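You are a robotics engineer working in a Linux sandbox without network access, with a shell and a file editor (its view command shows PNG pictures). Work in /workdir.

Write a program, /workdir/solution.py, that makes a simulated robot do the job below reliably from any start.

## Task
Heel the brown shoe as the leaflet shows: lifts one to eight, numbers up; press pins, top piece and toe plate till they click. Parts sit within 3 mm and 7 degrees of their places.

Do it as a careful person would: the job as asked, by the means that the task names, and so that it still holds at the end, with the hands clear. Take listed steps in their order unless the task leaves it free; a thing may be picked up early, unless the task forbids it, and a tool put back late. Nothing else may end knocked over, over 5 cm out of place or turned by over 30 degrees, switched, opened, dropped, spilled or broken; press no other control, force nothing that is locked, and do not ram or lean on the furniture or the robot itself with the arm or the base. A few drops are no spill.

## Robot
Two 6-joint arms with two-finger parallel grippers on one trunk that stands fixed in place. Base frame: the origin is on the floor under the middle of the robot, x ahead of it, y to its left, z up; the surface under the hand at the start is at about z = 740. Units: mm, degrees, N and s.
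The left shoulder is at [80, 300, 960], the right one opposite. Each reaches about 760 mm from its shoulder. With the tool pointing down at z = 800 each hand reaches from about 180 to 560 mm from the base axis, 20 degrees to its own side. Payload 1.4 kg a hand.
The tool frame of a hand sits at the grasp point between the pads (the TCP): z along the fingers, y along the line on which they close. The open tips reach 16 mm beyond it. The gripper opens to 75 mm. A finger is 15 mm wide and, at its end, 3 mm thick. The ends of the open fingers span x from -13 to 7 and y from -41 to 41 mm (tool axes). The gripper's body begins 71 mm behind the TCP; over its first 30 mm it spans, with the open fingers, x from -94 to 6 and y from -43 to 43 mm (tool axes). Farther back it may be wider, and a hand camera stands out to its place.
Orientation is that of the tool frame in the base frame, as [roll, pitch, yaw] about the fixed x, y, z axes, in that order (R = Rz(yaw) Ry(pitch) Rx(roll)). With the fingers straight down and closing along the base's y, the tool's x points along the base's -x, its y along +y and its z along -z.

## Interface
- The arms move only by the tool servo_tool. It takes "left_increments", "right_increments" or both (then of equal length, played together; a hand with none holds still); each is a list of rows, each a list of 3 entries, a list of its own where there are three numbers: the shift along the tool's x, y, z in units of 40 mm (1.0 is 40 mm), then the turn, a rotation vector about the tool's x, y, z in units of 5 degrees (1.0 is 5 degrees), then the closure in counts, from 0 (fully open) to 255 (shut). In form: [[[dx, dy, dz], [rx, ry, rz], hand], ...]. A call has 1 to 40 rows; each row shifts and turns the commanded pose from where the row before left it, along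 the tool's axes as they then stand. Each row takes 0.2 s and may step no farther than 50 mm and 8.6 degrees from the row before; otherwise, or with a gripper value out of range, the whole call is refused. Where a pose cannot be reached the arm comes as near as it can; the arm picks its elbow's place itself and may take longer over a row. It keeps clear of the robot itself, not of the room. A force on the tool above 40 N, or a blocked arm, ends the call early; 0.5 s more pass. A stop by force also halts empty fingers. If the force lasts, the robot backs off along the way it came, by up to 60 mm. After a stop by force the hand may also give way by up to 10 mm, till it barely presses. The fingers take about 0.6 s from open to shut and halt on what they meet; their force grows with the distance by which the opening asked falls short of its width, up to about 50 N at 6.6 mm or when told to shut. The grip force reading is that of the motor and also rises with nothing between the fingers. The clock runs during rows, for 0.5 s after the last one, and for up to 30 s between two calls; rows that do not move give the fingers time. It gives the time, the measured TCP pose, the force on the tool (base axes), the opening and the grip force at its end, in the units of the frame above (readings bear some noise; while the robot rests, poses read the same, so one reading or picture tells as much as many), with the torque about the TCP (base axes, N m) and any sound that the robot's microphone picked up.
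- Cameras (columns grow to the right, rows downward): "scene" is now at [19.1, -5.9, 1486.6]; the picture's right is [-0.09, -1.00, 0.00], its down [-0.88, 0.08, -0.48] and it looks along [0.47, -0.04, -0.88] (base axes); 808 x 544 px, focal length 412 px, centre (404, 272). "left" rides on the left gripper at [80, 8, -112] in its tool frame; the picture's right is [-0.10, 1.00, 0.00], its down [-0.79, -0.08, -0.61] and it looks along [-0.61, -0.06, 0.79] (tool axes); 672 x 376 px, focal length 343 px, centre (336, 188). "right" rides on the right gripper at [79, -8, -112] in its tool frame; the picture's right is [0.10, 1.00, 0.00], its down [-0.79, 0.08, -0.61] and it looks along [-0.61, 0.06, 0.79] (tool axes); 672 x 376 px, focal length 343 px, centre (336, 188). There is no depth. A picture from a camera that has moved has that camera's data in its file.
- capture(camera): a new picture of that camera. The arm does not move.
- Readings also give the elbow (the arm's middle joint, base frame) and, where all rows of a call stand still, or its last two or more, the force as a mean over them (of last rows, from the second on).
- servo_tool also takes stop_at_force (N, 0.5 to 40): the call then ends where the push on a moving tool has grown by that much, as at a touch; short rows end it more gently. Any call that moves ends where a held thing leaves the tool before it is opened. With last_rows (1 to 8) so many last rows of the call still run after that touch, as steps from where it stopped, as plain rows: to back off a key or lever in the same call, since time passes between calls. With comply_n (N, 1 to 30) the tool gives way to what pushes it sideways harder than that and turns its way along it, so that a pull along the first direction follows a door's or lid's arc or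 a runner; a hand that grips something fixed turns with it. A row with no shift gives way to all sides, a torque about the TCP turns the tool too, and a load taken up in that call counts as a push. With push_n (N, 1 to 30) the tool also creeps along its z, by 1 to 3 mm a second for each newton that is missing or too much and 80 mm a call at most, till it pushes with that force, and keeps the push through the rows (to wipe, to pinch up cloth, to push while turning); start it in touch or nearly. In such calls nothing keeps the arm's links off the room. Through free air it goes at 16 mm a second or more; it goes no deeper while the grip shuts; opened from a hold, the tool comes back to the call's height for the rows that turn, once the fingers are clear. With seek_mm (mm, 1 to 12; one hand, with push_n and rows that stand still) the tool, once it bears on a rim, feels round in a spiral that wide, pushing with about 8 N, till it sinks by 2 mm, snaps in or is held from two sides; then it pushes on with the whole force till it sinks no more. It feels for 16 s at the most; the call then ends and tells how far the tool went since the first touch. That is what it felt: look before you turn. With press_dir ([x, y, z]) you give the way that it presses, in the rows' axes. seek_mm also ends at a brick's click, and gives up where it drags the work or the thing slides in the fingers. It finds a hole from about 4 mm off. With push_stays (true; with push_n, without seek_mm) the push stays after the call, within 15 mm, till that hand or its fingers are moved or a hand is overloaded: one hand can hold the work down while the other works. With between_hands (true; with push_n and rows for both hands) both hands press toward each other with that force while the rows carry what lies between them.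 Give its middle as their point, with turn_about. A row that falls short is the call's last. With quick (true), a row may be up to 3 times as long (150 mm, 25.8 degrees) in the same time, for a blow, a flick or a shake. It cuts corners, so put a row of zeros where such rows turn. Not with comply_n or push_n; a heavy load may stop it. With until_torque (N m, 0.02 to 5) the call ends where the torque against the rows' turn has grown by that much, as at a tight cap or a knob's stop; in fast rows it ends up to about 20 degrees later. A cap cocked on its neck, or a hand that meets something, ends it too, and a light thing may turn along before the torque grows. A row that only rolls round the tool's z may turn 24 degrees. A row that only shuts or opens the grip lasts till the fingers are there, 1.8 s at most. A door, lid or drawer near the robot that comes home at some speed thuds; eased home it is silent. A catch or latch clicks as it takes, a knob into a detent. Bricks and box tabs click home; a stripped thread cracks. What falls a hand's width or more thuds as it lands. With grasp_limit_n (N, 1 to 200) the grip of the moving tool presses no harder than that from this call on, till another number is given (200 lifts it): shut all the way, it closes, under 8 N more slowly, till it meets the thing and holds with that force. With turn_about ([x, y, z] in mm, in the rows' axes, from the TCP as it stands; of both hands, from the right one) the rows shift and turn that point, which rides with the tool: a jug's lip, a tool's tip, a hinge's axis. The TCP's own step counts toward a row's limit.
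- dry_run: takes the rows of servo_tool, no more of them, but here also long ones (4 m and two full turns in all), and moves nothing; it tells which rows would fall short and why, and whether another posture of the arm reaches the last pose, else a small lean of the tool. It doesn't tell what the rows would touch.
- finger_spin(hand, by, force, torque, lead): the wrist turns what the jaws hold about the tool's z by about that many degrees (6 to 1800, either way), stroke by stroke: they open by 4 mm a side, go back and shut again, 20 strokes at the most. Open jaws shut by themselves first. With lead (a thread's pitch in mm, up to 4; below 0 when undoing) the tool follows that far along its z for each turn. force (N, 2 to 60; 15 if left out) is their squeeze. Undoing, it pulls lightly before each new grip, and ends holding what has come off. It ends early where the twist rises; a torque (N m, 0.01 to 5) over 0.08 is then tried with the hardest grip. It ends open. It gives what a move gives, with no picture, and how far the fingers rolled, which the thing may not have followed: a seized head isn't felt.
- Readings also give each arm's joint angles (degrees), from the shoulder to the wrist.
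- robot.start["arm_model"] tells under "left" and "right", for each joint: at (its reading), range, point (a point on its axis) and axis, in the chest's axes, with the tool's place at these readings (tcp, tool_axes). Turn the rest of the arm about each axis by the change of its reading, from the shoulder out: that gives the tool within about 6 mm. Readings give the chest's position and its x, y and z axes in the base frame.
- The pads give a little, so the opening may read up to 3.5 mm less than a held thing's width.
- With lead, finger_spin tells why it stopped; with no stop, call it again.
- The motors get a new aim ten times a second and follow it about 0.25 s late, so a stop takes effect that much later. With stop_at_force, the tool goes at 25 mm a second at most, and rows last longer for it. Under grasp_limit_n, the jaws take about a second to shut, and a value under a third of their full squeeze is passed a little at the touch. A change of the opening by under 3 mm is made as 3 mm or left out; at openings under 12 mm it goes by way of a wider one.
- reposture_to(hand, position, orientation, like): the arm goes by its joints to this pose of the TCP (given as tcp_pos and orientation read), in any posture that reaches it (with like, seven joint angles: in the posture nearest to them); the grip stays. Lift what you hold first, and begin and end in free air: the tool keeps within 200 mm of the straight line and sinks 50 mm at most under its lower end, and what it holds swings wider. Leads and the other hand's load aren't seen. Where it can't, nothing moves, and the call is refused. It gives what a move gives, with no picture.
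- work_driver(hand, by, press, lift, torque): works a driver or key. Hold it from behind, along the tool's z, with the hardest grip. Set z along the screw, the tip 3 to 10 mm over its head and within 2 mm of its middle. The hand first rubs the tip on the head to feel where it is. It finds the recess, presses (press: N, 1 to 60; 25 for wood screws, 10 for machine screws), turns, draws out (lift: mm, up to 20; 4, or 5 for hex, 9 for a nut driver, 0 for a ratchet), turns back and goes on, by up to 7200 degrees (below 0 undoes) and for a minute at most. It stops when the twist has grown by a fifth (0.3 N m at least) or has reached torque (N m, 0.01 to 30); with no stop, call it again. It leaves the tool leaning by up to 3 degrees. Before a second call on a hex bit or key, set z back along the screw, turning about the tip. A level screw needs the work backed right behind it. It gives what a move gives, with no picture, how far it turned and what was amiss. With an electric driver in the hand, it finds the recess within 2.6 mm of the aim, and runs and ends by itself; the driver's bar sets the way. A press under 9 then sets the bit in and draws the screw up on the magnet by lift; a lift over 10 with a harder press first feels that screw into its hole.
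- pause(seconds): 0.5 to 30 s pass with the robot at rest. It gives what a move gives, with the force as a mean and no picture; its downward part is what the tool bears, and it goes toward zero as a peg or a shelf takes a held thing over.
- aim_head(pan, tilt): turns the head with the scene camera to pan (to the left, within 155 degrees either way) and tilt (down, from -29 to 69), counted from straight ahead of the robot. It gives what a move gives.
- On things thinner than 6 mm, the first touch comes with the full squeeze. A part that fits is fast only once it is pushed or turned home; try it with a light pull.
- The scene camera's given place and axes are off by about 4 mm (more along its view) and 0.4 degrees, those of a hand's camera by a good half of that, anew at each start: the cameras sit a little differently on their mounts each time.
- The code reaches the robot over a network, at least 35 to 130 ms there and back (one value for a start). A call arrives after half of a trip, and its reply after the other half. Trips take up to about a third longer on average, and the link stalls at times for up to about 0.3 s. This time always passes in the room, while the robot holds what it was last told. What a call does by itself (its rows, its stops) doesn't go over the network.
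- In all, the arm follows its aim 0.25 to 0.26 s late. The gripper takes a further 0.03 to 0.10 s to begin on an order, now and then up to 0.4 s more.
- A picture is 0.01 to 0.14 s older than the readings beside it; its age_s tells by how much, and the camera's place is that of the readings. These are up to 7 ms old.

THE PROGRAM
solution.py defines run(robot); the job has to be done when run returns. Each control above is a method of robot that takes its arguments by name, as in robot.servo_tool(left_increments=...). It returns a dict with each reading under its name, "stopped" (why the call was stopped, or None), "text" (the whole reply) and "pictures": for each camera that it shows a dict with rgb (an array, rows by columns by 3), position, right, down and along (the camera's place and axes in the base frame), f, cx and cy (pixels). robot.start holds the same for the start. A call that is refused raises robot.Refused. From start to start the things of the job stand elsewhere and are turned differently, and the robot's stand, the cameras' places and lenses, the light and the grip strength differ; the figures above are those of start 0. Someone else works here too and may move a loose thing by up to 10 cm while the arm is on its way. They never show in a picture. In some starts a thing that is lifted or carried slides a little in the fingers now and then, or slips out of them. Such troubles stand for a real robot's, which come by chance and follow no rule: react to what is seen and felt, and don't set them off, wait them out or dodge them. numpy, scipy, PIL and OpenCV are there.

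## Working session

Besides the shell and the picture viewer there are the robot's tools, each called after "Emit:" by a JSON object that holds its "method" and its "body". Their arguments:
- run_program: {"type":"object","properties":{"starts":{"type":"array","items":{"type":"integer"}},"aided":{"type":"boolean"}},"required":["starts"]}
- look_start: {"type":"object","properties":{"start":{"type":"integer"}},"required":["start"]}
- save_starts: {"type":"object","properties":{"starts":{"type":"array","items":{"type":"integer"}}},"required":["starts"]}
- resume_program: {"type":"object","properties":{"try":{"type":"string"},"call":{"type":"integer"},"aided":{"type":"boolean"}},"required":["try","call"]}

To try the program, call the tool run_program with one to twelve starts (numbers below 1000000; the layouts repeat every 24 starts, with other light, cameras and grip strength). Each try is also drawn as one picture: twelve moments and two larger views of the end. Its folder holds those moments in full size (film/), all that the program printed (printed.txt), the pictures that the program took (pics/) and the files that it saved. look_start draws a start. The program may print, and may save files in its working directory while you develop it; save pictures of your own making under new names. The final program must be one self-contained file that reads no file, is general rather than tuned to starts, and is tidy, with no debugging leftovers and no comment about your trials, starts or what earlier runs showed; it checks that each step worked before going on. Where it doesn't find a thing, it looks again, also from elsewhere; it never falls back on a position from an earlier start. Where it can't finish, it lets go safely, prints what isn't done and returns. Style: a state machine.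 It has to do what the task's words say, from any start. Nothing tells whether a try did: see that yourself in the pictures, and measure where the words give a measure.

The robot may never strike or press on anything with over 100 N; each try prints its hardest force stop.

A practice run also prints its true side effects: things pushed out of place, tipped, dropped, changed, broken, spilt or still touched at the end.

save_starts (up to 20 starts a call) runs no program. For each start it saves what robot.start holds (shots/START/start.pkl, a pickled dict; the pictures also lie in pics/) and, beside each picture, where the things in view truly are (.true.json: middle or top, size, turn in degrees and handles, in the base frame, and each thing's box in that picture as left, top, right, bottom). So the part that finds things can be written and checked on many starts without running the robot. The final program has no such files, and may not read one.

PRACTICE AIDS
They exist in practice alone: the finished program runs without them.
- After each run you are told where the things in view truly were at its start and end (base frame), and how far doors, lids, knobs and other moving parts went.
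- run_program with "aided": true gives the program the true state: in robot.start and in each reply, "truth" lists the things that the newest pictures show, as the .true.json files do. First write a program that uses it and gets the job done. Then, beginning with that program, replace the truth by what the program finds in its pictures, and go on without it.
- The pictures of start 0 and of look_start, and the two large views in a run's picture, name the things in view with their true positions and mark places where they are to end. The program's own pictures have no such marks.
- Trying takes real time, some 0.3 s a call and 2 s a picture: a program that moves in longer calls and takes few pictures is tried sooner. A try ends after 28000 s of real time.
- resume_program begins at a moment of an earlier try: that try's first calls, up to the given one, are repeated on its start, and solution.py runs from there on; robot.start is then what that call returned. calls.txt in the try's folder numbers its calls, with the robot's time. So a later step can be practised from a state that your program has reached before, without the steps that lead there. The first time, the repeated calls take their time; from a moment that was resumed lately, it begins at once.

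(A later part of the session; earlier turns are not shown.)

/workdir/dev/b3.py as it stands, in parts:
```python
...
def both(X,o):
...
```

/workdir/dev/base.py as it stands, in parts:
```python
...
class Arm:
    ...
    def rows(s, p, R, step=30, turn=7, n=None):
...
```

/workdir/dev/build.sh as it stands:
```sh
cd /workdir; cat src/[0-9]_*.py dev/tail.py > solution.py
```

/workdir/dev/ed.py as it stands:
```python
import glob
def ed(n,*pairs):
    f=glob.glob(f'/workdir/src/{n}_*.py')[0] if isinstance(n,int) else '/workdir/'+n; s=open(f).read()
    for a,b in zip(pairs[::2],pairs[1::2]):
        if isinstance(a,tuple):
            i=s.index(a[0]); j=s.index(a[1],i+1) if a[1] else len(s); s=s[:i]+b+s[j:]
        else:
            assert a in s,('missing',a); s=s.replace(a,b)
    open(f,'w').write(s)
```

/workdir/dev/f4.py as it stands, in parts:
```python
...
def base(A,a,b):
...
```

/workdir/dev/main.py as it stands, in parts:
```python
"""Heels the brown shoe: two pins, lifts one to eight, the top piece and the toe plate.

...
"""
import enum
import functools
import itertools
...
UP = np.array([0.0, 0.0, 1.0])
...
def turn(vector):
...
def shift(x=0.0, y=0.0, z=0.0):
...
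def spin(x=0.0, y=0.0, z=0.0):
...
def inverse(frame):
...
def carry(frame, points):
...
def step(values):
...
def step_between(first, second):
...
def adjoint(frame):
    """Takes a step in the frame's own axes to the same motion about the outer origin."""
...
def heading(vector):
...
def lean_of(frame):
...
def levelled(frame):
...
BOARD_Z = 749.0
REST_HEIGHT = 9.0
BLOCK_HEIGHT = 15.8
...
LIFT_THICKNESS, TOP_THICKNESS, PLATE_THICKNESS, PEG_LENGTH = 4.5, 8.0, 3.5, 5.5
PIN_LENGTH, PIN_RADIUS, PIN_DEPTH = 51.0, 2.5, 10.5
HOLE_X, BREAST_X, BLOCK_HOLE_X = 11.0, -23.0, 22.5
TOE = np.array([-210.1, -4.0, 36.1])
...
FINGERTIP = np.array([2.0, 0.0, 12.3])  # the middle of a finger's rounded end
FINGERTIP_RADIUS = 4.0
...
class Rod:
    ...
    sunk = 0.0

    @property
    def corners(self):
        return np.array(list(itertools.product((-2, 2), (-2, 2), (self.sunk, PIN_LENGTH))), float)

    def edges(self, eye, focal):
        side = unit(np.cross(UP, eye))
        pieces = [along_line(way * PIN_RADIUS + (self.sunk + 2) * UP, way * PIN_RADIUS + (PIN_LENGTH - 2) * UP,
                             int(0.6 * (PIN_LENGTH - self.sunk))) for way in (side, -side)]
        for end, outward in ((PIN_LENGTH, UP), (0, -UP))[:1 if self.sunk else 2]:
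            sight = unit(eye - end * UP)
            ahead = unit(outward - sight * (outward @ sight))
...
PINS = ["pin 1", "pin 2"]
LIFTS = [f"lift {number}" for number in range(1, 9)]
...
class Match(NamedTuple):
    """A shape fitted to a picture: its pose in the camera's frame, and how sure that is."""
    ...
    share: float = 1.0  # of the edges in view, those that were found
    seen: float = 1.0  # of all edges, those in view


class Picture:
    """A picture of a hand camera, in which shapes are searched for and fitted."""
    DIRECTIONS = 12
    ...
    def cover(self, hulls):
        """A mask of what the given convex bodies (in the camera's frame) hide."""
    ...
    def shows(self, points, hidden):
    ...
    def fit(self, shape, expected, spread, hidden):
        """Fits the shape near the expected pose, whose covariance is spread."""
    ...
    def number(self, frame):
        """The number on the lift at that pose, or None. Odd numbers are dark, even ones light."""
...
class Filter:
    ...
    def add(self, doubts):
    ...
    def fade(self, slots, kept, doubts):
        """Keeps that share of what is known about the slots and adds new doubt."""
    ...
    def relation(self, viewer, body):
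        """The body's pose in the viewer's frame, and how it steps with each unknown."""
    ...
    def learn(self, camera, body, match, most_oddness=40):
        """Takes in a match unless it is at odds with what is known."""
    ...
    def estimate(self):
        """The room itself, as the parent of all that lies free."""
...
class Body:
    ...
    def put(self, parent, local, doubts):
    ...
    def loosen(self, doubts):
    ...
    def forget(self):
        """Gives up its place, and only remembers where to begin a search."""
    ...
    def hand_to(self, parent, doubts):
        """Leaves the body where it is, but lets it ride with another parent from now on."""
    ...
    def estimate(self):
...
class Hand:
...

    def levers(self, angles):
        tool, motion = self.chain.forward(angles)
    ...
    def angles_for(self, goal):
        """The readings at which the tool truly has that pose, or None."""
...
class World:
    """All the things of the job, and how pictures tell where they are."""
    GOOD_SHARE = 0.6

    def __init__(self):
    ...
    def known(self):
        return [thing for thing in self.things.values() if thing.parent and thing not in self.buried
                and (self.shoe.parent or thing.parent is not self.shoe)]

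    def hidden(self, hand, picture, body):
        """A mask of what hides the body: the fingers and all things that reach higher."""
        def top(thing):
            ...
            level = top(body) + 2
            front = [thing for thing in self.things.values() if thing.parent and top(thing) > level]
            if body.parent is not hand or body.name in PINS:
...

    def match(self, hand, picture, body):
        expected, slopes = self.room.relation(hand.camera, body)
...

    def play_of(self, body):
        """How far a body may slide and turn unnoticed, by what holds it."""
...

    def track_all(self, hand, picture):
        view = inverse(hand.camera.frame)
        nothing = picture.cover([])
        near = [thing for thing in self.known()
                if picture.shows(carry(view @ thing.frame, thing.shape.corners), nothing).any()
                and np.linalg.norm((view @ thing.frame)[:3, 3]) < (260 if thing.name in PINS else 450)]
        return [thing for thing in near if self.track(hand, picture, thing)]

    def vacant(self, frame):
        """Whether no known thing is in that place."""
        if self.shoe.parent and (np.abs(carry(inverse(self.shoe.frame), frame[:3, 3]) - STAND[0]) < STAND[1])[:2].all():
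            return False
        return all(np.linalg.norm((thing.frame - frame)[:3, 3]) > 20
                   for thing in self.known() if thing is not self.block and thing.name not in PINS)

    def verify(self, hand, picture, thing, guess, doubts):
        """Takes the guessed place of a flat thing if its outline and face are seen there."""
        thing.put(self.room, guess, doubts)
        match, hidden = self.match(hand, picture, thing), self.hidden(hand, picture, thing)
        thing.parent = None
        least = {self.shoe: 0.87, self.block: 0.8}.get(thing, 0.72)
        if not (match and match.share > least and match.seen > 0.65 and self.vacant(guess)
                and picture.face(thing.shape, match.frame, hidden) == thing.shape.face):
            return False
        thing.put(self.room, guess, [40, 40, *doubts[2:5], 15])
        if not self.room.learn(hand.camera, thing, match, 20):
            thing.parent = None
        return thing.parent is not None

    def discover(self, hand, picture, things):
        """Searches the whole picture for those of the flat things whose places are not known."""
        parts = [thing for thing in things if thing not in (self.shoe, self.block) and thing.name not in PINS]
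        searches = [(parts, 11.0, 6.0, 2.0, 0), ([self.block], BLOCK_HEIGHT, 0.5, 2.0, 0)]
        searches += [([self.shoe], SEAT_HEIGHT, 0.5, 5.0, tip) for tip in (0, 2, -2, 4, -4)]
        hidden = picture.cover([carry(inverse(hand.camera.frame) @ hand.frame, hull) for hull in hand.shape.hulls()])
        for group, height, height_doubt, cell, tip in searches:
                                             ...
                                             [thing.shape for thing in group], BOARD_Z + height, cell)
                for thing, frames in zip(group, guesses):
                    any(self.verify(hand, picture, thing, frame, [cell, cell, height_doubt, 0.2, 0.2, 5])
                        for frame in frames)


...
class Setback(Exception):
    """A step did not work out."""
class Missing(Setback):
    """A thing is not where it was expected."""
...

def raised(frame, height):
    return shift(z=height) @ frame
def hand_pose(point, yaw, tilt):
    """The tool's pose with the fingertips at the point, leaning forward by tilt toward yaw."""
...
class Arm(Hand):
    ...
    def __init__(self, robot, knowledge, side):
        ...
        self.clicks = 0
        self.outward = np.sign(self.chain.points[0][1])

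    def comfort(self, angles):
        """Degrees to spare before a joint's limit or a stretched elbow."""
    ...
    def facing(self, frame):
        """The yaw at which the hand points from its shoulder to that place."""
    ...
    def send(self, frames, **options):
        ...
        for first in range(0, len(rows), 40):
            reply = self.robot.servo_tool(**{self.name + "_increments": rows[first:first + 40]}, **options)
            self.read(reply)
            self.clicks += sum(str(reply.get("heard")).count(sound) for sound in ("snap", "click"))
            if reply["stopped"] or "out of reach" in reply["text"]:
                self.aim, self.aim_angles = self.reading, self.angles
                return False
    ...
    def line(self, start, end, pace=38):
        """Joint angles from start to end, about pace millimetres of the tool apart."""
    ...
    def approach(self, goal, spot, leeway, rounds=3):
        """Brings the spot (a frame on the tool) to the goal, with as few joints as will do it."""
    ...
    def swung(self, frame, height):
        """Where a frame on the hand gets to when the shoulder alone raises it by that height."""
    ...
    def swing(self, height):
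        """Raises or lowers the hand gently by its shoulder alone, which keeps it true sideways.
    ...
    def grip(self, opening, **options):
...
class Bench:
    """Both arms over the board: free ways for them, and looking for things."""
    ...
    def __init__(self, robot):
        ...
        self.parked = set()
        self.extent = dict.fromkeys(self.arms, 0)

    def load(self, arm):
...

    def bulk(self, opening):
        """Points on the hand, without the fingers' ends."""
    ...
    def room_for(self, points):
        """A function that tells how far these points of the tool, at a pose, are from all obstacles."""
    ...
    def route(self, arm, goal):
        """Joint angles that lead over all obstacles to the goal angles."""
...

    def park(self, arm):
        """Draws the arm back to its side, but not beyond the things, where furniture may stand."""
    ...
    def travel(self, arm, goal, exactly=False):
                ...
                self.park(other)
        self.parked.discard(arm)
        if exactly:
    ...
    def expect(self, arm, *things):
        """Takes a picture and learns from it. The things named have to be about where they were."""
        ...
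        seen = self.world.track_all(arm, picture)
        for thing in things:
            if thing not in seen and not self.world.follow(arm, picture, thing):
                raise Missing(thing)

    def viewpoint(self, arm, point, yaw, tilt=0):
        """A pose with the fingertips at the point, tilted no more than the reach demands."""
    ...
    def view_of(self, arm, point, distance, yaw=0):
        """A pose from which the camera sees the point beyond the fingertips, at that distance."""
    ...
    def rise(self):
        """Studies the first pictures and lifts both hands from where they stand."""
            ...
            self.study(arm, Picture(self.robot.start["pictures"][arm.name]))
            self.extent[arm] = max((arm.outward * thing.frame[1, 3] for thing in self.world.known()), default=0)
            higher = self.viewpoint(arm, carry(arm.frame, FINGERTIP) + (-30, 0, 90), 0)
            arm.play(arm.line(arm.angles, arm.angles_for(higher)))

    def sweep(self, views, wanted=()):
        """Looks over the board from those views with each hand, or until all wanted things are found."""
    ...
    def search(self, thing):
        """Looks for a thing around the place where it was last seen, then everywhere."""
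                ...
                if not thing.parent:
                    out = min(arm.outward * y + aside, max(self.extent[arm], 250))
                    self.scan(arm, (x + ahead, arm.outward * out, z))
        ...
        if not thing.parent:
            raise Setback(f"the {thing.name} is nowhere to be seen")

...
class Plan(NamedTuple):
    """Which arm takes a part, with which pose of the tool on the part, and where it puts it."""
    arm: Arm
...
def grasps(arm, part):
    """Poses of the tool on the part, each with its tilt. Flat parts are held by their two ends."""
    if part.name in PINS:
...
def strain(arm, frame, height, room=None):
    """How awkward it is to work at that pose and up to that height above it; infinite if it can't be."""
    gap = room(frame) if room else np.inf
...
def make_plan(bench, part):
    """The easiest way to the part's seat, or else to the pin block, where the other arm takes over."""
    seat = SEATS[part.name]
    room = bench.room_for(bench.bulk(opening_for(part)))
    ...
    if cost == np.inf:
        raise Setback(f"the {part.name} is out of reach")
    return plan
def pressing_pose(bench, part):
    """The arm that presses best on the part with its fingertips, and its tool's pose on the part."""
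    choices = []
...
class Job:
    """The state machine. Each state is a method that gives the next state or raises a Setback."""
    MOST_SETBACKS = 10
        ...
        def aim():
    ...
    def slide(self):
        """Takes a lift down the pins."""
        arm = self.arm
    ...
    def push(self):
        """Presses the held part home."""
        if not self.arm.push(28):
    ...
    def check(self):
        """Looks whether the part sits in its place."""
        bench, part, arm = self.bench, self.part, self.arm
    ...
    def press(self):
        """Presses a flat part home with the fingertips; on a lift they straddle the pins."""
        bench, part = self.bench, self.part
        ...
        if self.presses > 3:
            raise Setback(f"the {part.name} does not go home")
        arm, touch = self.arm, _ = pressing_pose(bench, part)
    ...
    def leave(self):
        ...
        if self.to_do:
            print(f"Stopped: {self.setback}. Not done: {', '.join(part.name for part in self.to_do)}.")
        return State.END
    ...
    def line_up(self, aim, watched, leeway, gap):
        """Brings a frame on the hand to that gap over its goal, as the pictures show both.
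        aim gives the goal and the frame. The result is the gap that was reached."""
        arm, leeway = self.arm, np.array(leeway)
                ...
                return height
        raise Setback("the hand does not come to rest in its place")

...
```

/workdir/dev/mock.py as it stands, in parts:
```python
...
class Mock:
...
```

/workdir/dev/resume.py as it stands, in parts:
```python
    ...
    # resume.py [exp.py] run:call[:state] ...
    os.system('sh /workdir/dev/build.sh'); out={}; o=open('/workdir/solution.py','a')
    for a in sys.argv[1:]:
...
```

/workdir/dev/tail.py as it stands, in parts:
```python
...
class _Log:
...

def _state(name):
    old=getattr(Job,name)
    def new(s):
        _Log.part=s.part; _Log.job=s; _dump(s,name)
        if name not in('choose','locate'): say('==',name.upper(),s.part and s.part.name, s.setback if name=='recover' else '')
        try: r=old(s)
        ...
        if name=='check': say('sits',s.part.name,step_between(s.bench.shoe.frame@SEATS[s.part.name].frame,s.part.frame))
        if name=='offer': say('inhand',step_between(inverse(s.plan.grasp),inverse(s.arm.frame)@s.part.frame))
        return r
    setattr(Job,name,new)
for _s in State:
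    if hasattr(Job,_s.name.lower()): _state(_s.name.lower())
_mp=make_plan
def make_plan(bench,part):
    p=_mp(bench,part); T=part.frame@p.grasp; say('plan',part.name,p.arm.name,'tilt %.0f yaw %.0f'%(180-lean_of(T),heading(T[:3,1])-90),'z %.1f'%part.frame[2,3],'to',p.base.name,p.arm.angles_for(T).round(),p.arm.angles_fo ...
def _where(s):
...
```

```bash
cd /workdir && cp -r src /tmp/src_before_021 && cat > /tmp/e.py <<'E'
import sys; sys.path.insert(0,'/workdir/dev')
from ed import ed
ed(3,
'''    seen: float = 1.0  # of all edges, those in view
''','''    seen: float = 1.0  # of all edges, those in view

    def better_than(self, share, seen):
        return self.share > share and self.seen > seen
''')
ed(4,
'''    @property
    def frame(self):
        return self.estimate()[0]


class Hand:''','''    @property
    def frame(self):
        return self.estimate()[0]

    @property
    def located(self):
        return self.parent.located if isinstance(self.parent, Body) else self.parent is not None


class Hand:''',
'''    def levers(self, angles):''','''    def loosen(self):
        """Lets the next pictures correct what has been learned about the arm."""
        self.knowledge.fade(self.offsets, 1, [0.2, 0.4, 0.4, 0.8, 0.4, 0.5])
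        self.knowledge.fade(self.base, 1, [3, 3, 3])

    def levers(self, angles):''',
'''    GOOD_SHARE = 0.6
''','',
('''        return [thing for thing in self.things.values() if thing.parent and thing not in self.buried''','''
    def hidden'''),'''        return [thing for thing in self.things.values() if thing.located and thing not in self.buried]
''',
'''if thing.parent and top(thing) > level]''','''if thing.located and top(thing) > level]''',
('''    def match(self, hand''','''    def play_of'''),'''    def expected(self, hand, body):
        """The body's pose in the camera's frame, and its covariance."""
        frame, slopes = self.room.relation(hand.camera, body)
        return frame, slopes @ self.room.spread @ slopes.T

    def match(self, hand, picture, body):
        return picture.fit(body.shape, *self.expected(hand, body), self.hidden(hand, picture, body))

    def track(self, hand, picture, body, least=None):
        """Looks for the body where it is expected; tells whether it is there.
        The less its place is known, the more of it has to be seen."""
        if not least:
            vague = np.trace(self.expected(hand, body)[1][:3, :3]) > 6 ** 2
            least = (0.78, 0.3) if vague else (0.6, 0.1 if body is self.shoe else 0.2)
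        match = self.match(hand, picture, body)
        return bool(match and match.better_than(*least) and self.room.learn(hand.camera, body, match))

    def follow(self, hand, picture, body):
        """Looks for a body that may have slid or tipped a little; tells whether it is found."""
        before = self.room.spread.copy()
        for share in (0.3, 1):
            body.loosen(share * self.play_of(body))
            if self.track(hand, picture, body, (0.73, 0.25)):
                return True
        self.room.spread = before
        return False

''',
('''    def track_all(self''','''    def vacant'''),'''    def track_all(self, hand, picture):
        """Tracks the things in view, first those that are most in view. Gives those that were found."""
        view, nothing = inverse(hand.camera.frame), picture.cover([])
        shown = {thing: picture.shows(carry(view @ thing.frame, thing.shape.corners), nothing).mean()
                 for thing in self.known()
                 if np.linalg.norm((view @ thing.frame)[:3, 3]) < (260 if thing.name in PINS else 450)}
        order = sorted(shown, key=lambda thing: (thing.parent is not self.room, -shown[thing]))
        return [thing for thing in order if shown[thing] and self.track(hand, picture, thing)]

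    def stack(self):
        return [self.things[name] for name in LIFTS if self.things[name].parent is self.shoe]

    def jostle(self):
        """After a touch the shoe may have shifted, and its pins may lean with the lifts on them."""
        self.shoe.loosen([1, 1, 0, 0, 0, 0.5])
        stack = self.stack()
        height = len(stack) * LIFT_THICKNESS
        self.buried = set(stack[:-1])
        if stack:
            stack[-1].put(self.shoe, shift(z=height), [1.5, 1.5, 0.3, 0.4, 0.4, 5])
        for name, x in zip(PINS, (-HOLE_X, HOLE_X)):
            pin = self.things[name]
            if pin.parent is self.shoe:
                pin.put(self.shoe, shift(x, 0, -PIN_DEPTH), [0.1, 0.1, 0.3, 1.1, 1.1, 0])
                pin.shape.sunk = PIN_DEPTH + height
                if stack:
                    play = adjoint(shift(z=pin.shape.sunk)) * [0.25, 0.25, 50, 50, 50, 1000]
                    self.room.learn(stack[-1], pin, Match(shift(x, 0, -pin.shape.sunk), play @ play.T))

    def pin_tops(self):
        """How the tops of the two pins are shifted and turned on the shoe."""
        first, second = (carry(inverse(self.shoe.frame) @ self.things[name].frame, PIN_LENGTH * UP) for name in PINS)
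        return shift(*(first + second)[:2] / 2) @ spin(z=heading(second - first))

''',
'''match and match.share > least and match.seen > 0.65 and''','''match and match.better_than(least, 0.65) and''',
'''                for thing, frames in zip(group, guesses):
                    any(self.verify(hand, picture, thing, frame, [cell, cell, height_doubt, 0.2, 0.2, 5])
                        for frame in frames)''','''                for thing, frames in zip(group, guesses):
                    leans = (0.2, 8) if thing in parts and thing.last_seen is not None else (0.2,)
                    any(self.verify(hand, picture, thing, frame, [cell, cell, height_doubt, lean, lean, 5])
                        for lean in leans for frame in frames)''')
ed(5,
'''def raised(frame''','''class DeadEnd(Setback):
    """Another try would not help."""


def raised(frame''',
'''        self.outward = np.sign(self.chain.points[0][1])
''','''        self.outward = np.sign(self.chain.points[0][1])
        self.berth = 250  # how far to its side the hand waits while the other one works
''',
'''            reply = self.robot.servo_tool(**{self.name + "_increments": rows[first:first + 40]}, **options)
''','''            try:
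                reply = self.robot.servo_tool(**{self.name + "_increments": rows[first:first + 40]}, **options)
            except self.robot.Refused as refusal:
                raise DeadEnd(f"a move was refused ({refusal})") from refusal
''')
ed(6,
'''        self.extent = dict.fromkeys(self.arms, 0)
''','',
'''    def bulk(self''','''    def other(self, arm):
        return self.arms[arm is self.arms[0]]

    def bulk(self''',
('''    def park(self''','''        self.parked.discard'''),'''    def choose_berths(self):
        """Each hand waits at its side, but not beyond the things, where furniture may stand."""
        for arm in self.arms:
            extent = max((arm.outward * thing.frame[1, 3] for thing in self.world.known()), default=0)
            arm.berth = np.clip(extent - 25, 200, 350)
        self.parked.clear()

    def park(self, arm):
        if arm not in self.parked:
            arm.play(self.route(arm, arm.angles_for(hand_pose((290, arm.outward * arm.berth, 960), 0, 10))))
            self.parked.add(arm)

    def travel(self, arm, goal, exactly=False):
        """Takes the tool to the goal pose, with the other arm out of the way."""
        angles = None if goal is None else arm.angles_for(goal)
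        if arm.comfort(angles) < 1:
            raise Setback("the place is out of reach")
        self.park(self.other(arm))
''',
'''        for thing in things:
            if thing not in seen and not self.world.follow(arm, picture, thing):
                raise Missing(thing)
''','''        seen += [thing.parent for thing in seen if thing.name not in PINS]
        for thing in things:
            if thing not in seen and not self.world.follow(arm, picture, thing):
                raise Missing(thing)
        return picture
''',
'''            self.extent[arm] = max((arm.outward * thing.frame[1, 3] for thing in self.world.known()), default=0)
''','',
'''            arm.play(arm.line(arm.angles, arm.angles_for(higher)))
''','''            arm.play(arm.line(arm.angles, arm.angles_for(higher)))
        self.choose_berths()
''',
'''max(self.extent[arm], 250))''','''arm.berth + 25)''',
'''raise Setback(f"the {thing.name} is nowhere''','''raise DeadEnd(f"the {thing.name} is nowhere''')
E
python /tmp/e.py; cat > src/7_job.py <<'E'

# ---------------------------------------------------------------- choosing an arm and a grip

class Seat(NamedTuple):
    """Where a part belongs, and how it gets there."""
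    frame: np.ndarray
    entry: float = 0.0  # so far above its place it begins to engage
    bite: float = -4.0  # so much lower it has to get under a light touch
    ahead: float = 0.0  # so much farther off than it is the part looks in the fingers


PIN_TOP = PIN_LENGTH - PIN_DEPTH
STACK_TOP = len(LIFTS) * LIFT_THICKNESS
SEATS = {  # on the shoe, in the leaflet's order
    **{name: Seat(shift(x, 0, -PIN_DEPTH), PIN_DEPTH) for name, x in zip(PINS, (-HOLE_X, HOLE_X))},
    **{name: Seat(shift(z=(below + 1) * LIFT_THICKNESS), PIN_TOP - below * LIFT_THICKNESS, 3.2, 1.0)
       for below, name in enumerate(LIFTS)},
    "top piece": Seat(shift(z=STACK_TOP + TOP_THICKNESS), PIN_TOP - STACK_TOP, 1.1, 1.2),
    "toe plate": Seat(shift(*TOE + PLATE_THICKNESS * UP), PEG_LENGTH, 1.8, 0.6)}


class Plan(NamedTuple):
    """Which arm takes a part, with which pose of the tool on the part, and where it puts it."""
    arm: Arm
    grasp: np.ndarray
    base: Body
    seat: Seat


def opening_for(part):
    return 22 if part.name in PINS else min(part.shape.size[0] + 13, 75)


def grasps(arm, part):
    """Poses of the tool on the part, each with its tilt. Flat parts are held by their two ends."""
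    if part.name in PINS:
        point, yaws = 36 * UP, [arm.facing(part.frame) - heading(part.frame[:3, 0])]
    else:
        point, yaws = part.shape.middle - UP * min(part.shape.thickness - 2, 2.8), (-90, 90)
    return [(hand_pose(point, yaw, tilt), tilt) for yaw in yaws for tilt in range(14, 47, 4)]


def strain(bench, arm, frame, height, room=None):
    """How awkward it is to work at that pose and up to that height above it; infinite if it can't be."""
    gap = room(frame) if room else np.inf
    if gap < 4 or arm.outward * frame[1, 3] + bench.other(arm).berth < 200:
        return np.inf
    comfort = min(arm.comfort(arm.angles_for(raised(frame, rise))) for rise in (0, height))
    return np.inf if comfort < 5 else 3 * max(16 - comfort, 0) + 1.5 * max(18 - gap, 0)


def make_plan(bench, part, shunned):
    """The easiest way to the part's seat, or else to the pin block, where the other arm takes over.
    Plans that are like the shunned ones count as less easy."""
    seat = SEATS[part.name]
    room = bench.room_for(bench.bulk(opening_for(part)))
    home = bench.shoe.frame @ seat.frame
    plans = []
    for arm in bench.arms:
        for grasp, tilt in grasps(arm, part):
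            cost = abs(tilt - 22) * (1 if part.name in LIFTS else 2) + strain(bench, arm, part.frame @ grasp, 40, room)
            if cost == np.inf:
                continue
            cost += sum(10 + 20 * np.allclose(plan.grasp[2], grasp[2]) for plan in shunned if plan.arm is arm)
            goals = [(0, bench.shoe, seat)]
            if part.name in PINS:
                yaw = arm.facing(home) - heading((home @ grasp)[:3, 2])
                goals = [(0, bench.shoe, seat._replace(frame=seat.frame @ spin(z=yaw)))]
            elif np.linalg.norm((part.frame - bench.block.frame)[:2, 3]) > 30:
                square = heading(home[:3, 0]) - heading(bench.block.frame[:3, 0])
                goals += [(45 + abs(yaw), bench.block, Seat(shift(z=part.shape.thickness) @ spin(z=square + yaw)
                                                            @ shift(*-part.shape.middle)))
                          for yaw in (0, 40, -40, 80, -80)]
            plans += [(cost + detour + strain(bench, arm, base.frame @ goal.frame @ grasp, goal.entry + 25, room),
                       Plan(arm, grasp, base, goal)) for detour, base, goal in goals]
    cost, plan = min(plans, key=lambda entry: entry[0], default=(np.inf, None))
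    if cost == np.inf:
        raise DeadEnd(f"the {part.name} is out of reach")
    return plan


def pressing_pose(bench, part):
    """The arm that presses best on the part with its fingertips, and its tool's pose on the part."""
    choices = []
    for arm in bench.arms:
        yaw = -90 if part.name in LIFTS else arm.facing(part.frame) - heading(part.frame[:3, 0])
        for tilt in range(10, 47, 3):
            touch = hand_pose(FINGERTIP_RADIUS * UP, yaw, tilt)
            choices.append((3 * tilt + strain(bench, arm, levelled(part.frame) @ touch, 20), arm, touch))
    return min(choices, key=lambda choice: choice[0])[1:]


# ---------------------------------------------------------------- the job

class State(enum.Enum):
    SURVEY = enum.auto()
    LOCATE = enum.auto()
    PICK = enum.auto()
    OFFER = enum.auto()
    SLIDE = enum.auto()
    PUSH = enum.auto()
    RELEASE = enum.auto()
    CHECK = enum.auto()
    PRESS = enum.auto()
    ADVANCE = enum.auto()
    RECOVER = enum.auto()
    PUT_BACK = enum.auto()
    LEAVE = enum.auto()
    END = enum.auto()


class Job:
    """The state machine. Each state is a method that gives the next state or raises a Setback."""
    MOST_SETBACKS = 10
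    # Where to aim, ahead and aside, as one offer after another misses.
    AIMS = [(0, 0), (0.9, 0), (-0.9, 0), (0, 0.8), (0, -0.8), (1.8, 0), (-1.8, 0),
            (0.9, 0.8), (-0.9, -0.8), (0.9, -0.8), (-0.9, 0.8)]

    def __init__(self, robot):
        self.bench = Bench(robot)
        self.to_do = [self.bench.things[name] for name in SEATS]
        self.arm = self.bench.arms[0]
        self.plan = self.taken_at = self.setback = None
        self.begin(self.to_do[0])

    def begin(self, part):
        self.part, self.clicked, self.shunned = part, False, []
        self.setbacks = self.misses = self.presses = 0

    def run(self, state=State.SURVEY):
        while state is not State.END and self.setbacks < self.MOST_SETBACKS + 3:
            try:
                state = getattr(self, state.name.lower())()
            except Setback as setback:
                self.setback, state = setback, State.RECOVER
                self.setbacks = max(self.setbacks + 1, self.MOST_SETBACKS * isinstance(setback, DeadEnd))
        if self.to_do:
            print(f"Stopped: {self.setback}. Not done: {', '.join(part.name for part in self.to_do)}.")

    def survey(self):
        self.bench.rise()
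        self.bench.sweep(Bench.FIRST_VIEWS)
        self.bench.choose_berths()
        return State.LOCATE

    def locate(self):
        """Searches for what is needed and not known."""
        bench, part = self.bench, self.part
        for thing in (bench.shoe, bench.block):
            if not thing.located:
                bench.search(thing)
        for pin, x in zip(bench.pins, (-BLOCK_HOLE_X, BLOCK_HOLE_X)):
            if pin.frame is None:
                pin.put(bench.block, shift(x, 0, -BLOCK_HEIGHT), [0.3, 0.3, 0.3, 1, 1, 0])
                pin.shape.sunk = BLOCK_HEIGHT
        if not part.located:
            bench.search(part)
        if part.parent is bench.shoe:
            return State.CHECK
        return State.OFFER if part.parent is self.arm else State.PICK

    def pick(self):
        bench, part = self.bench, self.part
        self.plan = make_plan(bench, part, self.shunned)
        arm, grasp = self.arm, _ = self.plan[:2]
        tip = shift(*FINGERTIP)
        arm.grip(opening_for(part))
        bench.travel(arm, raised(part.frame @ grasp, 35 if part.name in PINS else 24), exactly=True)
        bench.expect(arm, part)
        underside = part.frame[2, 3] - np.ptp(part.shape.corners[:, 2])
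        stands_free = part.name in PINS or (abs(underside - BOARD_Z - REST_HEIGHT) < 4 and not self.setbacks)
        height = self.line_up(lambda: (part.frame @ grasp @ tip, tip), [part],
                              [1.2, 1.5, 1.0 if stands_free else 2.5, 1.5, 3, 2.5], 0 if stands_free else 8)
        if not stands_free:
            arm.swing(-height - 1)
        arm.grip(0, grasp_limit_n=200 if part.name in (*PINS, "top piece") else 20)
        if not self.holds():
            raise Missing(part)
        self.taken_at = arm.frame
        if part.name in PINS:
            part.loosen([0.3, 0.3, 0.1, 1.5, 1.5, 0])
            bench.expect(arm)
            part.hand_to(arm, [0.4, 0.4, 0.3, 1, 1, 0])
            part.shape.sunk = 0
        else:
            part.hand_to(arm, [3, 1, 1.2, 3, 2, 4])
            squared_by_jaws = Match(inverse(grasp), np.diag(np.square([0.3, 20, 20, 30, 1.5, 0.7])))
            bench.world.room.learn(arm, part, squared_by_jaws)
        return State.OFFER

    def offer(self):
        """Lowers the part lightly onto its place, and looks whether it has begun to go on."""
        bench, part, (arm, _, base, seat) = self.bench, self.part, self.plan
        goal, spot = self.aim_of_offer()
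        bench.travel(arm, raised(goal, 22) @ inverse(spot), exactly=True)
        self.require_hold()
        bench.expect(arm, part, base)
        leeway = [0.5, 0.6, 3.5, 2.5, 1.5, 1.2] if seat.entry else [3, 2, 3, 3, 2, 4]
        if part.name in PINS:
            leeway = [0.6, 0.6, 3.5, 1.5, 1.5, 8]
        height = self.line_up(self.aim_of_offer, [part, base], leeway, 8)
        arm.swing(-height - min(seat.entry, 7))
        if base is bench.block:
            return State.RELEASE
        bench.world.jostle()
        bench.expect(arm, part)
        if step_between(base.frame @ seat.frame, part.frame)[2] > seat.entry - seat.bite:
            return self.miss(f"the {part.name} does not go on")
        if part.name in LIFTS:
            return State.SLIDE
        return State.RELEASE if part.name == "toe plate" else State.PUSH

    def slide(self):
        """Takes a lift down the pins."""
        arm = self.arm
        goal = self.bench.shoe.frame @ raised(self.plan.seat.frame, 2) @ inverse(self.part.frame) @ arm.frame
        angles = arm.angles_for(goal)
        if arm.frame[2, 3] - goal[2, 3] > 4 and angles is not None:
            with contextlib.suppress(Setback):
                arm.play(arm.line(arm.aim_angles, angles, 8))
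        return State.RELEASE

    def push(self):
        """Presses the held part home."""
        self.clicked = self.arm.push(28)
        return State.RELEASE if self.clicked else self.miss(f"the {self.part.name} does not click")

    def release(self):
        bench, part, (arm, _, base, seat) = self.bench, self.part, self.plan
        if base is bench.shoe:
            self.assume_seated()
        else:
            part.put(bench.world.room, base.frame @ seat.frame, [3, 3, 1, 0.5, 0.5, 4])
        arm.grip(arm.opening + 11)
        return State.CHECK if base is bench.shoe else State.PICK

    def check(self):
        """Looks whether the part sits in its place."""
        part, seat = self.part, SEATS[self.part.name]
        if not any(self.seen_on_shoe(distance, yaw) for distance, yaw in ((205, 0), (190, -20), (230, 20))):
            raise Missing(part)
        miss = step_between(self.bench.shoe.frame @ seat.frame, part.frame)
        if not self.clicked and (miss[2] > seat.entry - seat.bite or np.linalg.norm(miss[:2]) > 4):
            raise Setback(f"the {part.name} lies beside its place")
        if part.name in LIFTS:
            home = miss[2] < 1.5 + 0.5 * self.presses and lean_of(step(miss)) < 3 + self.presses
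        else:
            home = self.clicked and (part.name != "top piece" or self.presses)
        return State.ADVANCE if home else State.PRESS

    def press(self):
        """Presses a flat part home with the fingertips; on a lift they straddle the pins."""
        bench, part = self.bench, self.part
        self.presses += 1
        if self.presses > 4:
            raise DeadEnd(f"the {part.name} does not go home")
        arm, touch = self.arm, _ = pressing_pose(bench, part)
        tip = shift(*FINGERTIP)
        arm.grip(34 if part.name in LIFTS else 0)
        bench.travel(arm, raised(levelled(part.frame) @ touch, 20), exactly=True)
        bench.expect(arm)
        height = self.line_up(lambda: (levelled(part.frame) @ touch @ tip, tip), [], [1.5, 1.5, 3, 3, 4, 5], 7)
        arm.swing(-height - 1)
        self.clicked |= arm.push(8 if part.name in LIFTS else 20 if self.clicked else 28)
        self.assume_seated()
        return State.CHECK

    def advance(self):
        """Ticks the part off and turns to the next."""
        self.to_do.remove(self.part)
        if not self.to_do:
            return State.LEAVE
        self.bench.world.jostle()
        self.bench.expect(self.arm)
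        self.begin(self.to_do[0])
        return State.LOCATE

    def recover(self):
        """Gives up what has proved wrong, and gets the hand clear."""
        bench, arm, part = self.bench, self.arm, self.part
        self.shunned += [self.plan] if self.plan else []
        if isinstance(self.setback, Missing):
            bench.mistrust(self.setback.thing)
        if part.parent is arm:
            arm.grip(0)
            if not self.holds():
                part.forget()
        if part.parent is not arm:
            arm.grip(opening_for(part))
        arm.swing(12)
        if part.parent is arm and (self.exhausted or self.setbacks % 2 == 0 and part.name not in PINS):
            return State.PUT_BACK
        return State.LEAVE if self.exhausted or not self.to_do else State.LOCATE

    def put_back(self):
        """Lays the held part down where it was taken, for a fresh grip or for good."""
        arm, part = self.arm, self.part
        self.bench.travel(arm, raised(self.taken_at, 22), exactly=True)
        arm.approach(arm.swung(self.taken_at, 20), np.eye(4), [1, 1, 3, 2, 2, 2])
        arm.swing(self.taken_at[2, 3] - arm.frame[2, 3])
        part.put(self.bench.world.room, levelled(part.frame), [3, 3, 3, 2, 2, 4])
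        arm.grip(arm.opening + 11)
        return State.LEAVE if self.exhausted else State.LOCATE

    def leave(self):
        for arm in (self.arm, self.bench.other(self.arm)):
            self.bench.park(arm)
        return State.END

    @property
    def exhausted(self):
        return self.setbacks >= self.MOST_SETBACKS

    def holds(self):
        return -3.6 < self.arm.opening - self.part.shape.size[0] < 2

    def require_hold(self):
        if not self.holds():
            raise Setback(f"the {self.part.name} has slipped out of the fingers")

    def aim_of_offer(self):
        """Where the held part is to begin to engage, and its frame on the hand."""
        part, (arm, grasp, base, seat) = self.part, self.plan
        goal = raised(seat.frame, seat.entry)
        if seat.entry and part.name in (*LIFTS, "top piece"):
            goal = self.bench.world.pin_tops() @ goal
        ahead, aside = self.AIMS[self.misses % len(self.AIMS)]
        offset = turn(UP * heading(grasp[:3, 2])) @ (seat.ahead + ahead, aside, 0)
        return base.frame @ goal @ shift(*offset), inverse(arm.frame) @ part.frame

    def miss(self, reason):
        """Draws back for another offer; every few misses count as a setback."""
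        self.misses += 1
        self.bench.world.jostle()
        if self.misses % 4 == 0:
            raise Setback(reason)
        self.arm.swing(10)
        return State.OFFER

    def assume_seated(self):
        shoe, part = self.bench.shoe, self.part
        part.put(shoe, SEATS[part.name].frame, [0.2, 0.2, 1, 1, 1, 0] if part.name in PINS else [1, 1, 2, 2, 2, 2.5])
        shoe.loosen([1, 1, 0, 0, 0, 0.5])
        if part.name in PINS:
            part.shape.sunk = PIN_DEPTH

    def seen_on_shoe(self, distance, yaw):
        """Whether the part, and not the lift under it, shows at its place from that distance and side."""
        bench, part, arm = self.bench, self.part, self.arm
        home = bench.shoe.frame @ SEATS[part.name].frame
        bench.travel(arm, bench.view_of(arm, (*home[:2, 3], bench.shoe.frame[2, 3] + 22), distance, yaw))
        try:
            picture = bench.expect(arm, bench.shoe, part)
        except Missing as missing:
            if missing.thing is part:
                return False
            raise
        return part.name not in LIFTS or picture.number(inverse(arm.camera.frame) @ part.frame) == part.shape.face

    def line_up(self, aim, watched, leeway, gap):
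        """Brings a frame on the hand to that gap over its goal, as the pictures show both.
        aim gives the goal and the frame. The result is the gap that was reached."""
        arm, leeway = self.arm, np.array(leeway)
        for patience in (1.1, 1.2, 1.3, 1.5, 1.7, 2, 2.5):
            goal, spot = aim()
            arm.approach(arm.swung(goal, gap), spot, leeway)
            self.bench.expect(arm, *watched)
            goal, spot = aim()
            height = (arm.frame @ spot - goal)[2, 3]
            miss = step_between(goal, raised(arm.swung(arm.frame @ spot, -height), height - gap))
            if (np.abs(miss) < patience * leeway).all():
                return height
        raise Setback("the hand does not come to rest in its place")


def run(robot):
    Job(robot).run()
E
```

```text
(no output)
```

```bash
cd /workdir && cat > /tmp/e.py <<'E'
import sys; sys.path.insert(0,'/workdir/dev')
from ed import ed
ed(1,'import enum\n','import contextlib\nimport enum\n')
ed(6,'''    def viewpoint(self''','''    def mistrust(self, thing):
        """The thing was not seen in its place, so it has moved, or the arms' errors are misjudged."""
        for arm in self.arms:
            arm.loosen()
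        if thing.parent is self.block:
            self.block.forget()
        elif thing.parent not in self.arms:
            thing.forget()

    def viewpoint(self''')
ed(7,
'''            raise Setback(f"the {part.name} lies beside''','''            part.hand_to(self.bench.world.room, np.ones(6))
            raise Setback(f"the {part.name} lies beside''',
'''        if isinstance(self.setback, Missing):
''','''        if isinstance(self.setback, Missing) and not (self.setback.thing is part and self.clicked):
''',
'''        self.plan = self.taken_at = self.setback = None''','''        self.taken_at = self.setback = None''',
'''self.part, self.clicked, self.shunned = part, False, []''','''self.part, self.plan, self.clicked, self.shunned = part, None, False, []''',
'''        bench.expect(arm)
        height = self.line_up(lambda: (levelled(part.frame) @ touch @ tip, tip), [], ''','''        bench.expect(arm, part)
        height = self.line_up(lambda: (levelled(part.frame) @ touch @ tip, tip), [], ''',
'''    if gap < 4 or arm.outward * frame[1, 3] + bench.other(arm).berth < 200:
''','''    apart = arm.outward * frame[1, 3] + bench.other(arm).berth
    if gap < 4 or apart < 150:
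''',
'''1.5 * max(18 - gap, 0)''','''1.5 * max(18 - gap, 0) + 2 * max(200 - apart, 0)''')
ed('dev/tail.py',
"if name not in('choose','locate')","if name not in('advance','locate','release','slide')",
"        if name=='offer': say('inhand',step_between(inverse(s.plan.grasp),inverse(s.arm.frame)@s.part.frame))",
"""        if name=='offer':
            say('inhand',step_between(inverse(s.plan.grasp),inverse(s.arm.frame)@s.part.frame))
            if r is not State.OFFER and s.plan.seat.entry: _res(s,'ON')
        if name=='advance' and s.bench.pins[1].parent is s.bench.shoe: say('tops',_tops(s))""",
"def _state(name):","""def _tops(s): return np.concatenate([carry(inverse(s.bench.shoe.frame)@p.frame,PIN_LENGTH*UP)[:2]-(x,0) for p,x in zip(s.bench.pins,(-11,11))]).round(1) if s.bench.pins[1].parent is s.bench.shoe else ''
def _res(s,tag): say('RES',tag,s.part.name,s.arm.name[0],'%.0f'%(180-lean_of(s.arm.frame)),'try',s.misses,'swung',_Log.swung.round(1),'seen',step_between(s.bench.shoe.frame@raised(s.plan.seat.frame,s.plan.seat.entry),s.part.frame)[[0,1,2,5]].round(1),'tops',_Log.tops)
_miss=Job.miss
def _miss2(s,reason):
    _res(s,'MISS' if 'go on' in reason else 'NOCLICK'); return _miss(s,reason)
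Job.miss=_miss2
def _sw(s,r,h):
    j=_Log.job
    if h<0 and j.part.parent is s and j.plan.seat.entry:
        g=raised(j.plan.seat.frame,j.plan.seat.entry); _Log.tops=_tops(j)
        _Log.swung=step_between(j.bench.shoe.frame@(j.bench.world.pin_tops()@g if j.part.name in(*LIFTS,'top piece') else g),j.part.frame)[[0,1,2,5]]
_wrap(Arm,'swing',_sw)
def _state(name):""")
ed('dev/mock.py',"s.S=S;","s.S=S;")
E
python /tmp/e.py; sh dev/build.sh; cd dev; (timeout 560 python mock.py 11 &  timeout 560 python mock.py 19; wait); grep -E "XX|RES|Error" /tmp/mock11/log.txt | cut -c1-150 | head -30; grep -E "XX|Error" /tmp/mock19/log.txt | head
```

```text
^
  File "/workdir/solution.py", line 1538, in run
    Job(robot).run()
    ~~~~~~~~~~~~~~^^
  File "/workdir/solution.py", line 1293, in run
    state = getattr(self, state.name.lower())()
  File "/workdir/solution.py", line 1647, in new
    try: r=old(s)
           ~~~^^^
  File "/workdir/solution.py", line 1324, in pick
    self.plan = make_plan(bench, part, self.shunned)
                ~~~~~~~~~^^^^^^^^^^^^^^^^^^^^^^^^^^^
TypeError: make_plan() takes 2 positional arguments but 3 were given

mock 19 done 0 calls 10 pics 6 sim 16 real 5
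^
  File "/workdir/solution.py", line 1538, in run
    Job(robot).run()
    ~~~~~~~~~~~~~~^^
  File "/workdir/solution.py", line 1293, in run
    state = getattr(self, state.name.lower())()
  File "/workdir/solution.py", line 1647, in new
    try: r=old(s)
           ~~~^^^
  File "/workdir/solution.py", line 1324, in pick
    self.plan = make_plan(bench, part, self.shunned)
                ~~~~~~~~~^^^^^^^^^^^^^^^^^^^^^^^^^^^
TypeError: make_plan() takes 2 positional arguments but 3 were given

mock 11 done 0 calls 10 pics 6 sim 16 real 5
TypeError: make_plan() takes 2 positional arguments but 3 were given
TypeError: make_plan() takes 2 positional arguments but 3 were given
```

```bash
cd /workdir && sed -i 's/def make_plan(bench,part):/def make_plan(bench,part,*a):/; s/p=_mp(bench,part);/p=_mp(bench,part,*a);/' dev/tail.py; sh dev/build.sh; cd dev; (timeout 560 python mock.py 11 &  timeout 560 python mock.py 19; wait); grep -E "XX|RES|Error" /tmp/mock11/log.txt | cut -c1-150 | head -30; grep -E "XX|Error|plan" /tmp/mock19/log.txt | cut -c1-70| head -20
```

```text
mock 11 done 12 calls 271 pics 121 sim 520 real 46
mock 19 done 12 calls 521 pics 199 sim 1085 real 61
[34 38] RES ON pin 1 l 19 try 0 swung [ 1.2  1.4 -7.7  0. ] seen [ 1.3  1.4 -7.7 -0. ] tops 
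[59 68] RES ON pin 2 l 19 try 0 swung [ 1.1  1.6 -7.7 -0.4] seen [ 1.2  1.6 -7.6 -0.4] tops 
[83 98] RES ON lift 1 l 19 try 0 swung [ 0.3 -0.  -7.8  0. ] seen [ 0.8  1.6 -7.8  1.7] tops [0.6 1.3 0.5 1.9]
[143 190] RES ON lift 2 l 21 try 0 swung [ 0.3  0.2 -7.9  0. ] seen [ 0.7  1.3 -7.9  0.9] tops [0.5 0.8 0.5 1.1]
[161 214] RES ON lift 3 l 19 try 0 swung [ 0.3  0.1 -7.8 -0. ] seen [ 0.8 -0.2 -7.8  0.9] tops [ 0.4 -0.7  0.6 -0.3]
[199 269] RES ON lift 4 l 21 try 0 swung [ 0.4  0.1 -7.6 -0.1] seen [ 1.1  0.8 -7.6  0.3] tops [0.8 0.6 0.8 0.7]
[217 292] RES ON lift 5 l 19 try 0 swung [ 0.3  0.2 -7.8  0. ] seen [ 1.   0.7 -7.8  0.5] tops [0.8 0.4 0.8 0.6]
[235 316] RES ON lift 6 l 19 try 0 swung [ 0.3  0.1 -7.7  0.1] seen [ 1.1  0.4 -7.8  0.6] tops [0.9 0.2 0.8 0.4]
[273 369] RES ON lift 7 l 21 try 0 swung [ 0.4  0.2 -7.7 -0.1] seen [ 1.3  0.6 -7.7  0.5] tops [0.8 0.2 0.8 0.4]
[314 431] RES ON lift 8 l 22 try 0 swung [ 0.3  0.1 -7.7 -0.1] seen [ 1.5  0.8 -7.8  0.4] tops [1.1 0.5 1.1 0.7]
[331 453] RES ON top piece l 19 try 0 swung [ 0.2 -0.4 -4.6  0.1] seen [ 1.7  0.4 -4.6  0.4] tops [1.4 0.7 1.4 0.8]
[341 461] == PRESS top piece 
[372 498] RES ON toe plate r 24 try 0 swung [-0.5  0.2 -4.  -0. ] seen [-0.7  0.3 -4.1 -0. ] tops [ 0.  0.  0. -0.]
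[375 500] == PRESS toe plate 
[16 16] plan pin 1 right tilt 30 yaw 23 z 749.5 to shoe [ 23.  18. 132
[42 48] plan pin 2 right tilt 35 yaw 29 z 749.2 to shoe [ 29.  19. 134
[66 77] plan lift 1 left tilt 26 yaw -0 z 762.0 to block [ 5. 54. 76. 
[82 105] plan lift 1 right tilt 38 yaw 0 z 769.7 to shoe [ 32.  22. 13
[114 161] XX pick lift 1 the hand does not come to rest in its place
[116 163] plan lift 1 left tilt 42 yaw -0 z 769.6 to shoe [ 60.  58.  
[138 193] plan lift 2 right tilt 38 yaw 0 z 762.4 to shoe [ -5.  29. 1
[170 249] XX pick lift 2 the hand does not come to rest in its place
[172 251] plan lift 2 right tilt 34 yaw 0 z 762.2 to shoe [ -5.  30. 1
[203 303] XX pick lift 2 the hand does not come to rest in its place
[205 305] plan lift 2 right tilt 38 yaw 0 z 762.2 to shoe [ -5.  29. 1
[236 357] XX pick lift 2 the hand does not come to rest in its place
[238 359] plan lift 2 right tilt 42 yaw 0 z 762.2 to shoe [ -5.  29. 1
[269 411] XX pick lift 2 the hand does not come to rest in its place
[271 413] plan lift 2 right tilt 26 yaw 0 z 762.2 to block [ -5.  33. 
[288 438] plan lift 2 left tilt 42 yaw 0 z 769.7 to shoe [ 61.  58.  7
[310 468] plan lift 3 left tilt 42 yaw 0 z 762.5 to shoe [ 25.  33. 12
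[341 521] XX pick lift 3 the hand does not come to rest in its place
[343 523] plan lift 3 left tilt 30 yaw 0 z 762.3 to block [ 23.  36. 1
[359 546] plan lift 3 right tilt 38 yaw 0 z 769.7 to shoe [ 32.  22. 1
```

```bash
cd /workdir && awk '{n=substr($1,2)+0; if(n>=138&&n<=152)print}' /tmp/mock19/log.txt | sed -e 's/  */ /g' | cut -c1-170
```

```text
[138 193] look l shoe:1.00/0.67[ 0.1 -0.3 -0.2 -0. 0. -0. ] L1:1.00/0.79[-0.5 1. 0. -0.2 0.1 0.2] pin 1:1.00/1.00 pin 2:1.00/1.00
[138 193] tops [-0.4 1.2 -0.5 1.4]
[138 193] == PICK lift 2 
[138 193] plan lift 2 right tilt 38 yaw 0 z 762.4 to shoe [ -5. 29. 129. -16. 87. -4.] [ 34. 45. 67. 35. 110. 28.]
[141 201] settle [0, 1, 2, 3, 4, 5] [ -5. 24. 128. -10. 87. -4.] dq [ 0. 0. -0.01 -0. 0.01 0.01] dp [0.04 0.01 0.01]
[142 201] look r L2:1.00/1.00[-0.7 -0. -0.8 0.2 -0.1 -0.2] L4:1.00/0.79 L8:0.97/1.00 L7:1.00/0.80
[143 203] settle [2, 3, 4, 5] [ -5. 29. 129. -15. 87. -4.] dq [-0.01 0.8 -0. 0.01 -0.01 -0.01] dp [-2.7 0.19 -5.42]
[144 205] settle [2, 3, 4, 5] [ -5. 28. 129. -16. 87. -4.] dq [ 0. -0.82 0.02 -0.01 -0. 0. ] dp [ 2.55 -0.22 5.52]
[145 207] settle [2, 3, 4, 5] [ -5. 30. 129. -16. 87. -4.] dq [-0. 0.8 0.02 -0.01 0. -0.01] dp [-2.75 0.22 -5.46]
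[146 207] look r L2:1.00/0.91[-0.1 -0.3 -0.3 0.1 -0.2 -0. ] L4:0.94/0.43 L8:0.98/1.00 L7:1.00/0.75 toe plate:1.00/0.23
[147 210] settle [2, 3, 4, 5] [ -5. 28. 129. -16. 87. -4.] dq [-0. -0.8 -0. -0. -0. -0. ] dp [ 2.62 -0.25 5.48]
[148 212] settle [2, 3, 4, 5] [ -5. 30. 129. -16. 87. -4.] dq [-0.01 0.82 0. -0.02 -0. -0. ] dp [-2.69 0.19 -5.52]
[149 214] settle [2, 3, 4, 5] [ -5. 28. 129. -16. 87. -4.] dq [ 0. -0.8 0. -0.01 -0. 0. ] dp [ 2.63 -0.19 5.49]
[150 214] look r L2:1.00/0.99[-0. -0.3 -0.1 0. -0.1 -0. ] L4:0.97/0.57 L8:0.98/1.00 L7:1.00/0.74 ~toe plate:1.00/0.17
[151 217] settle [2, 3, 4, 5] [ -5. 30. 129. -16. 87. -4.] dq [ 0. 0.8 0.01 0. 0. -0. ] dp [-2.73 0.24 -5.44]
[152 219] settle [2, 3, 4, 5] [ -5. 28. 129. -16. 87. -4.] dq [-0. -0.8 -0.01 0. 0. 0. ] dp [ 2.65 -0.26 5.49]
```

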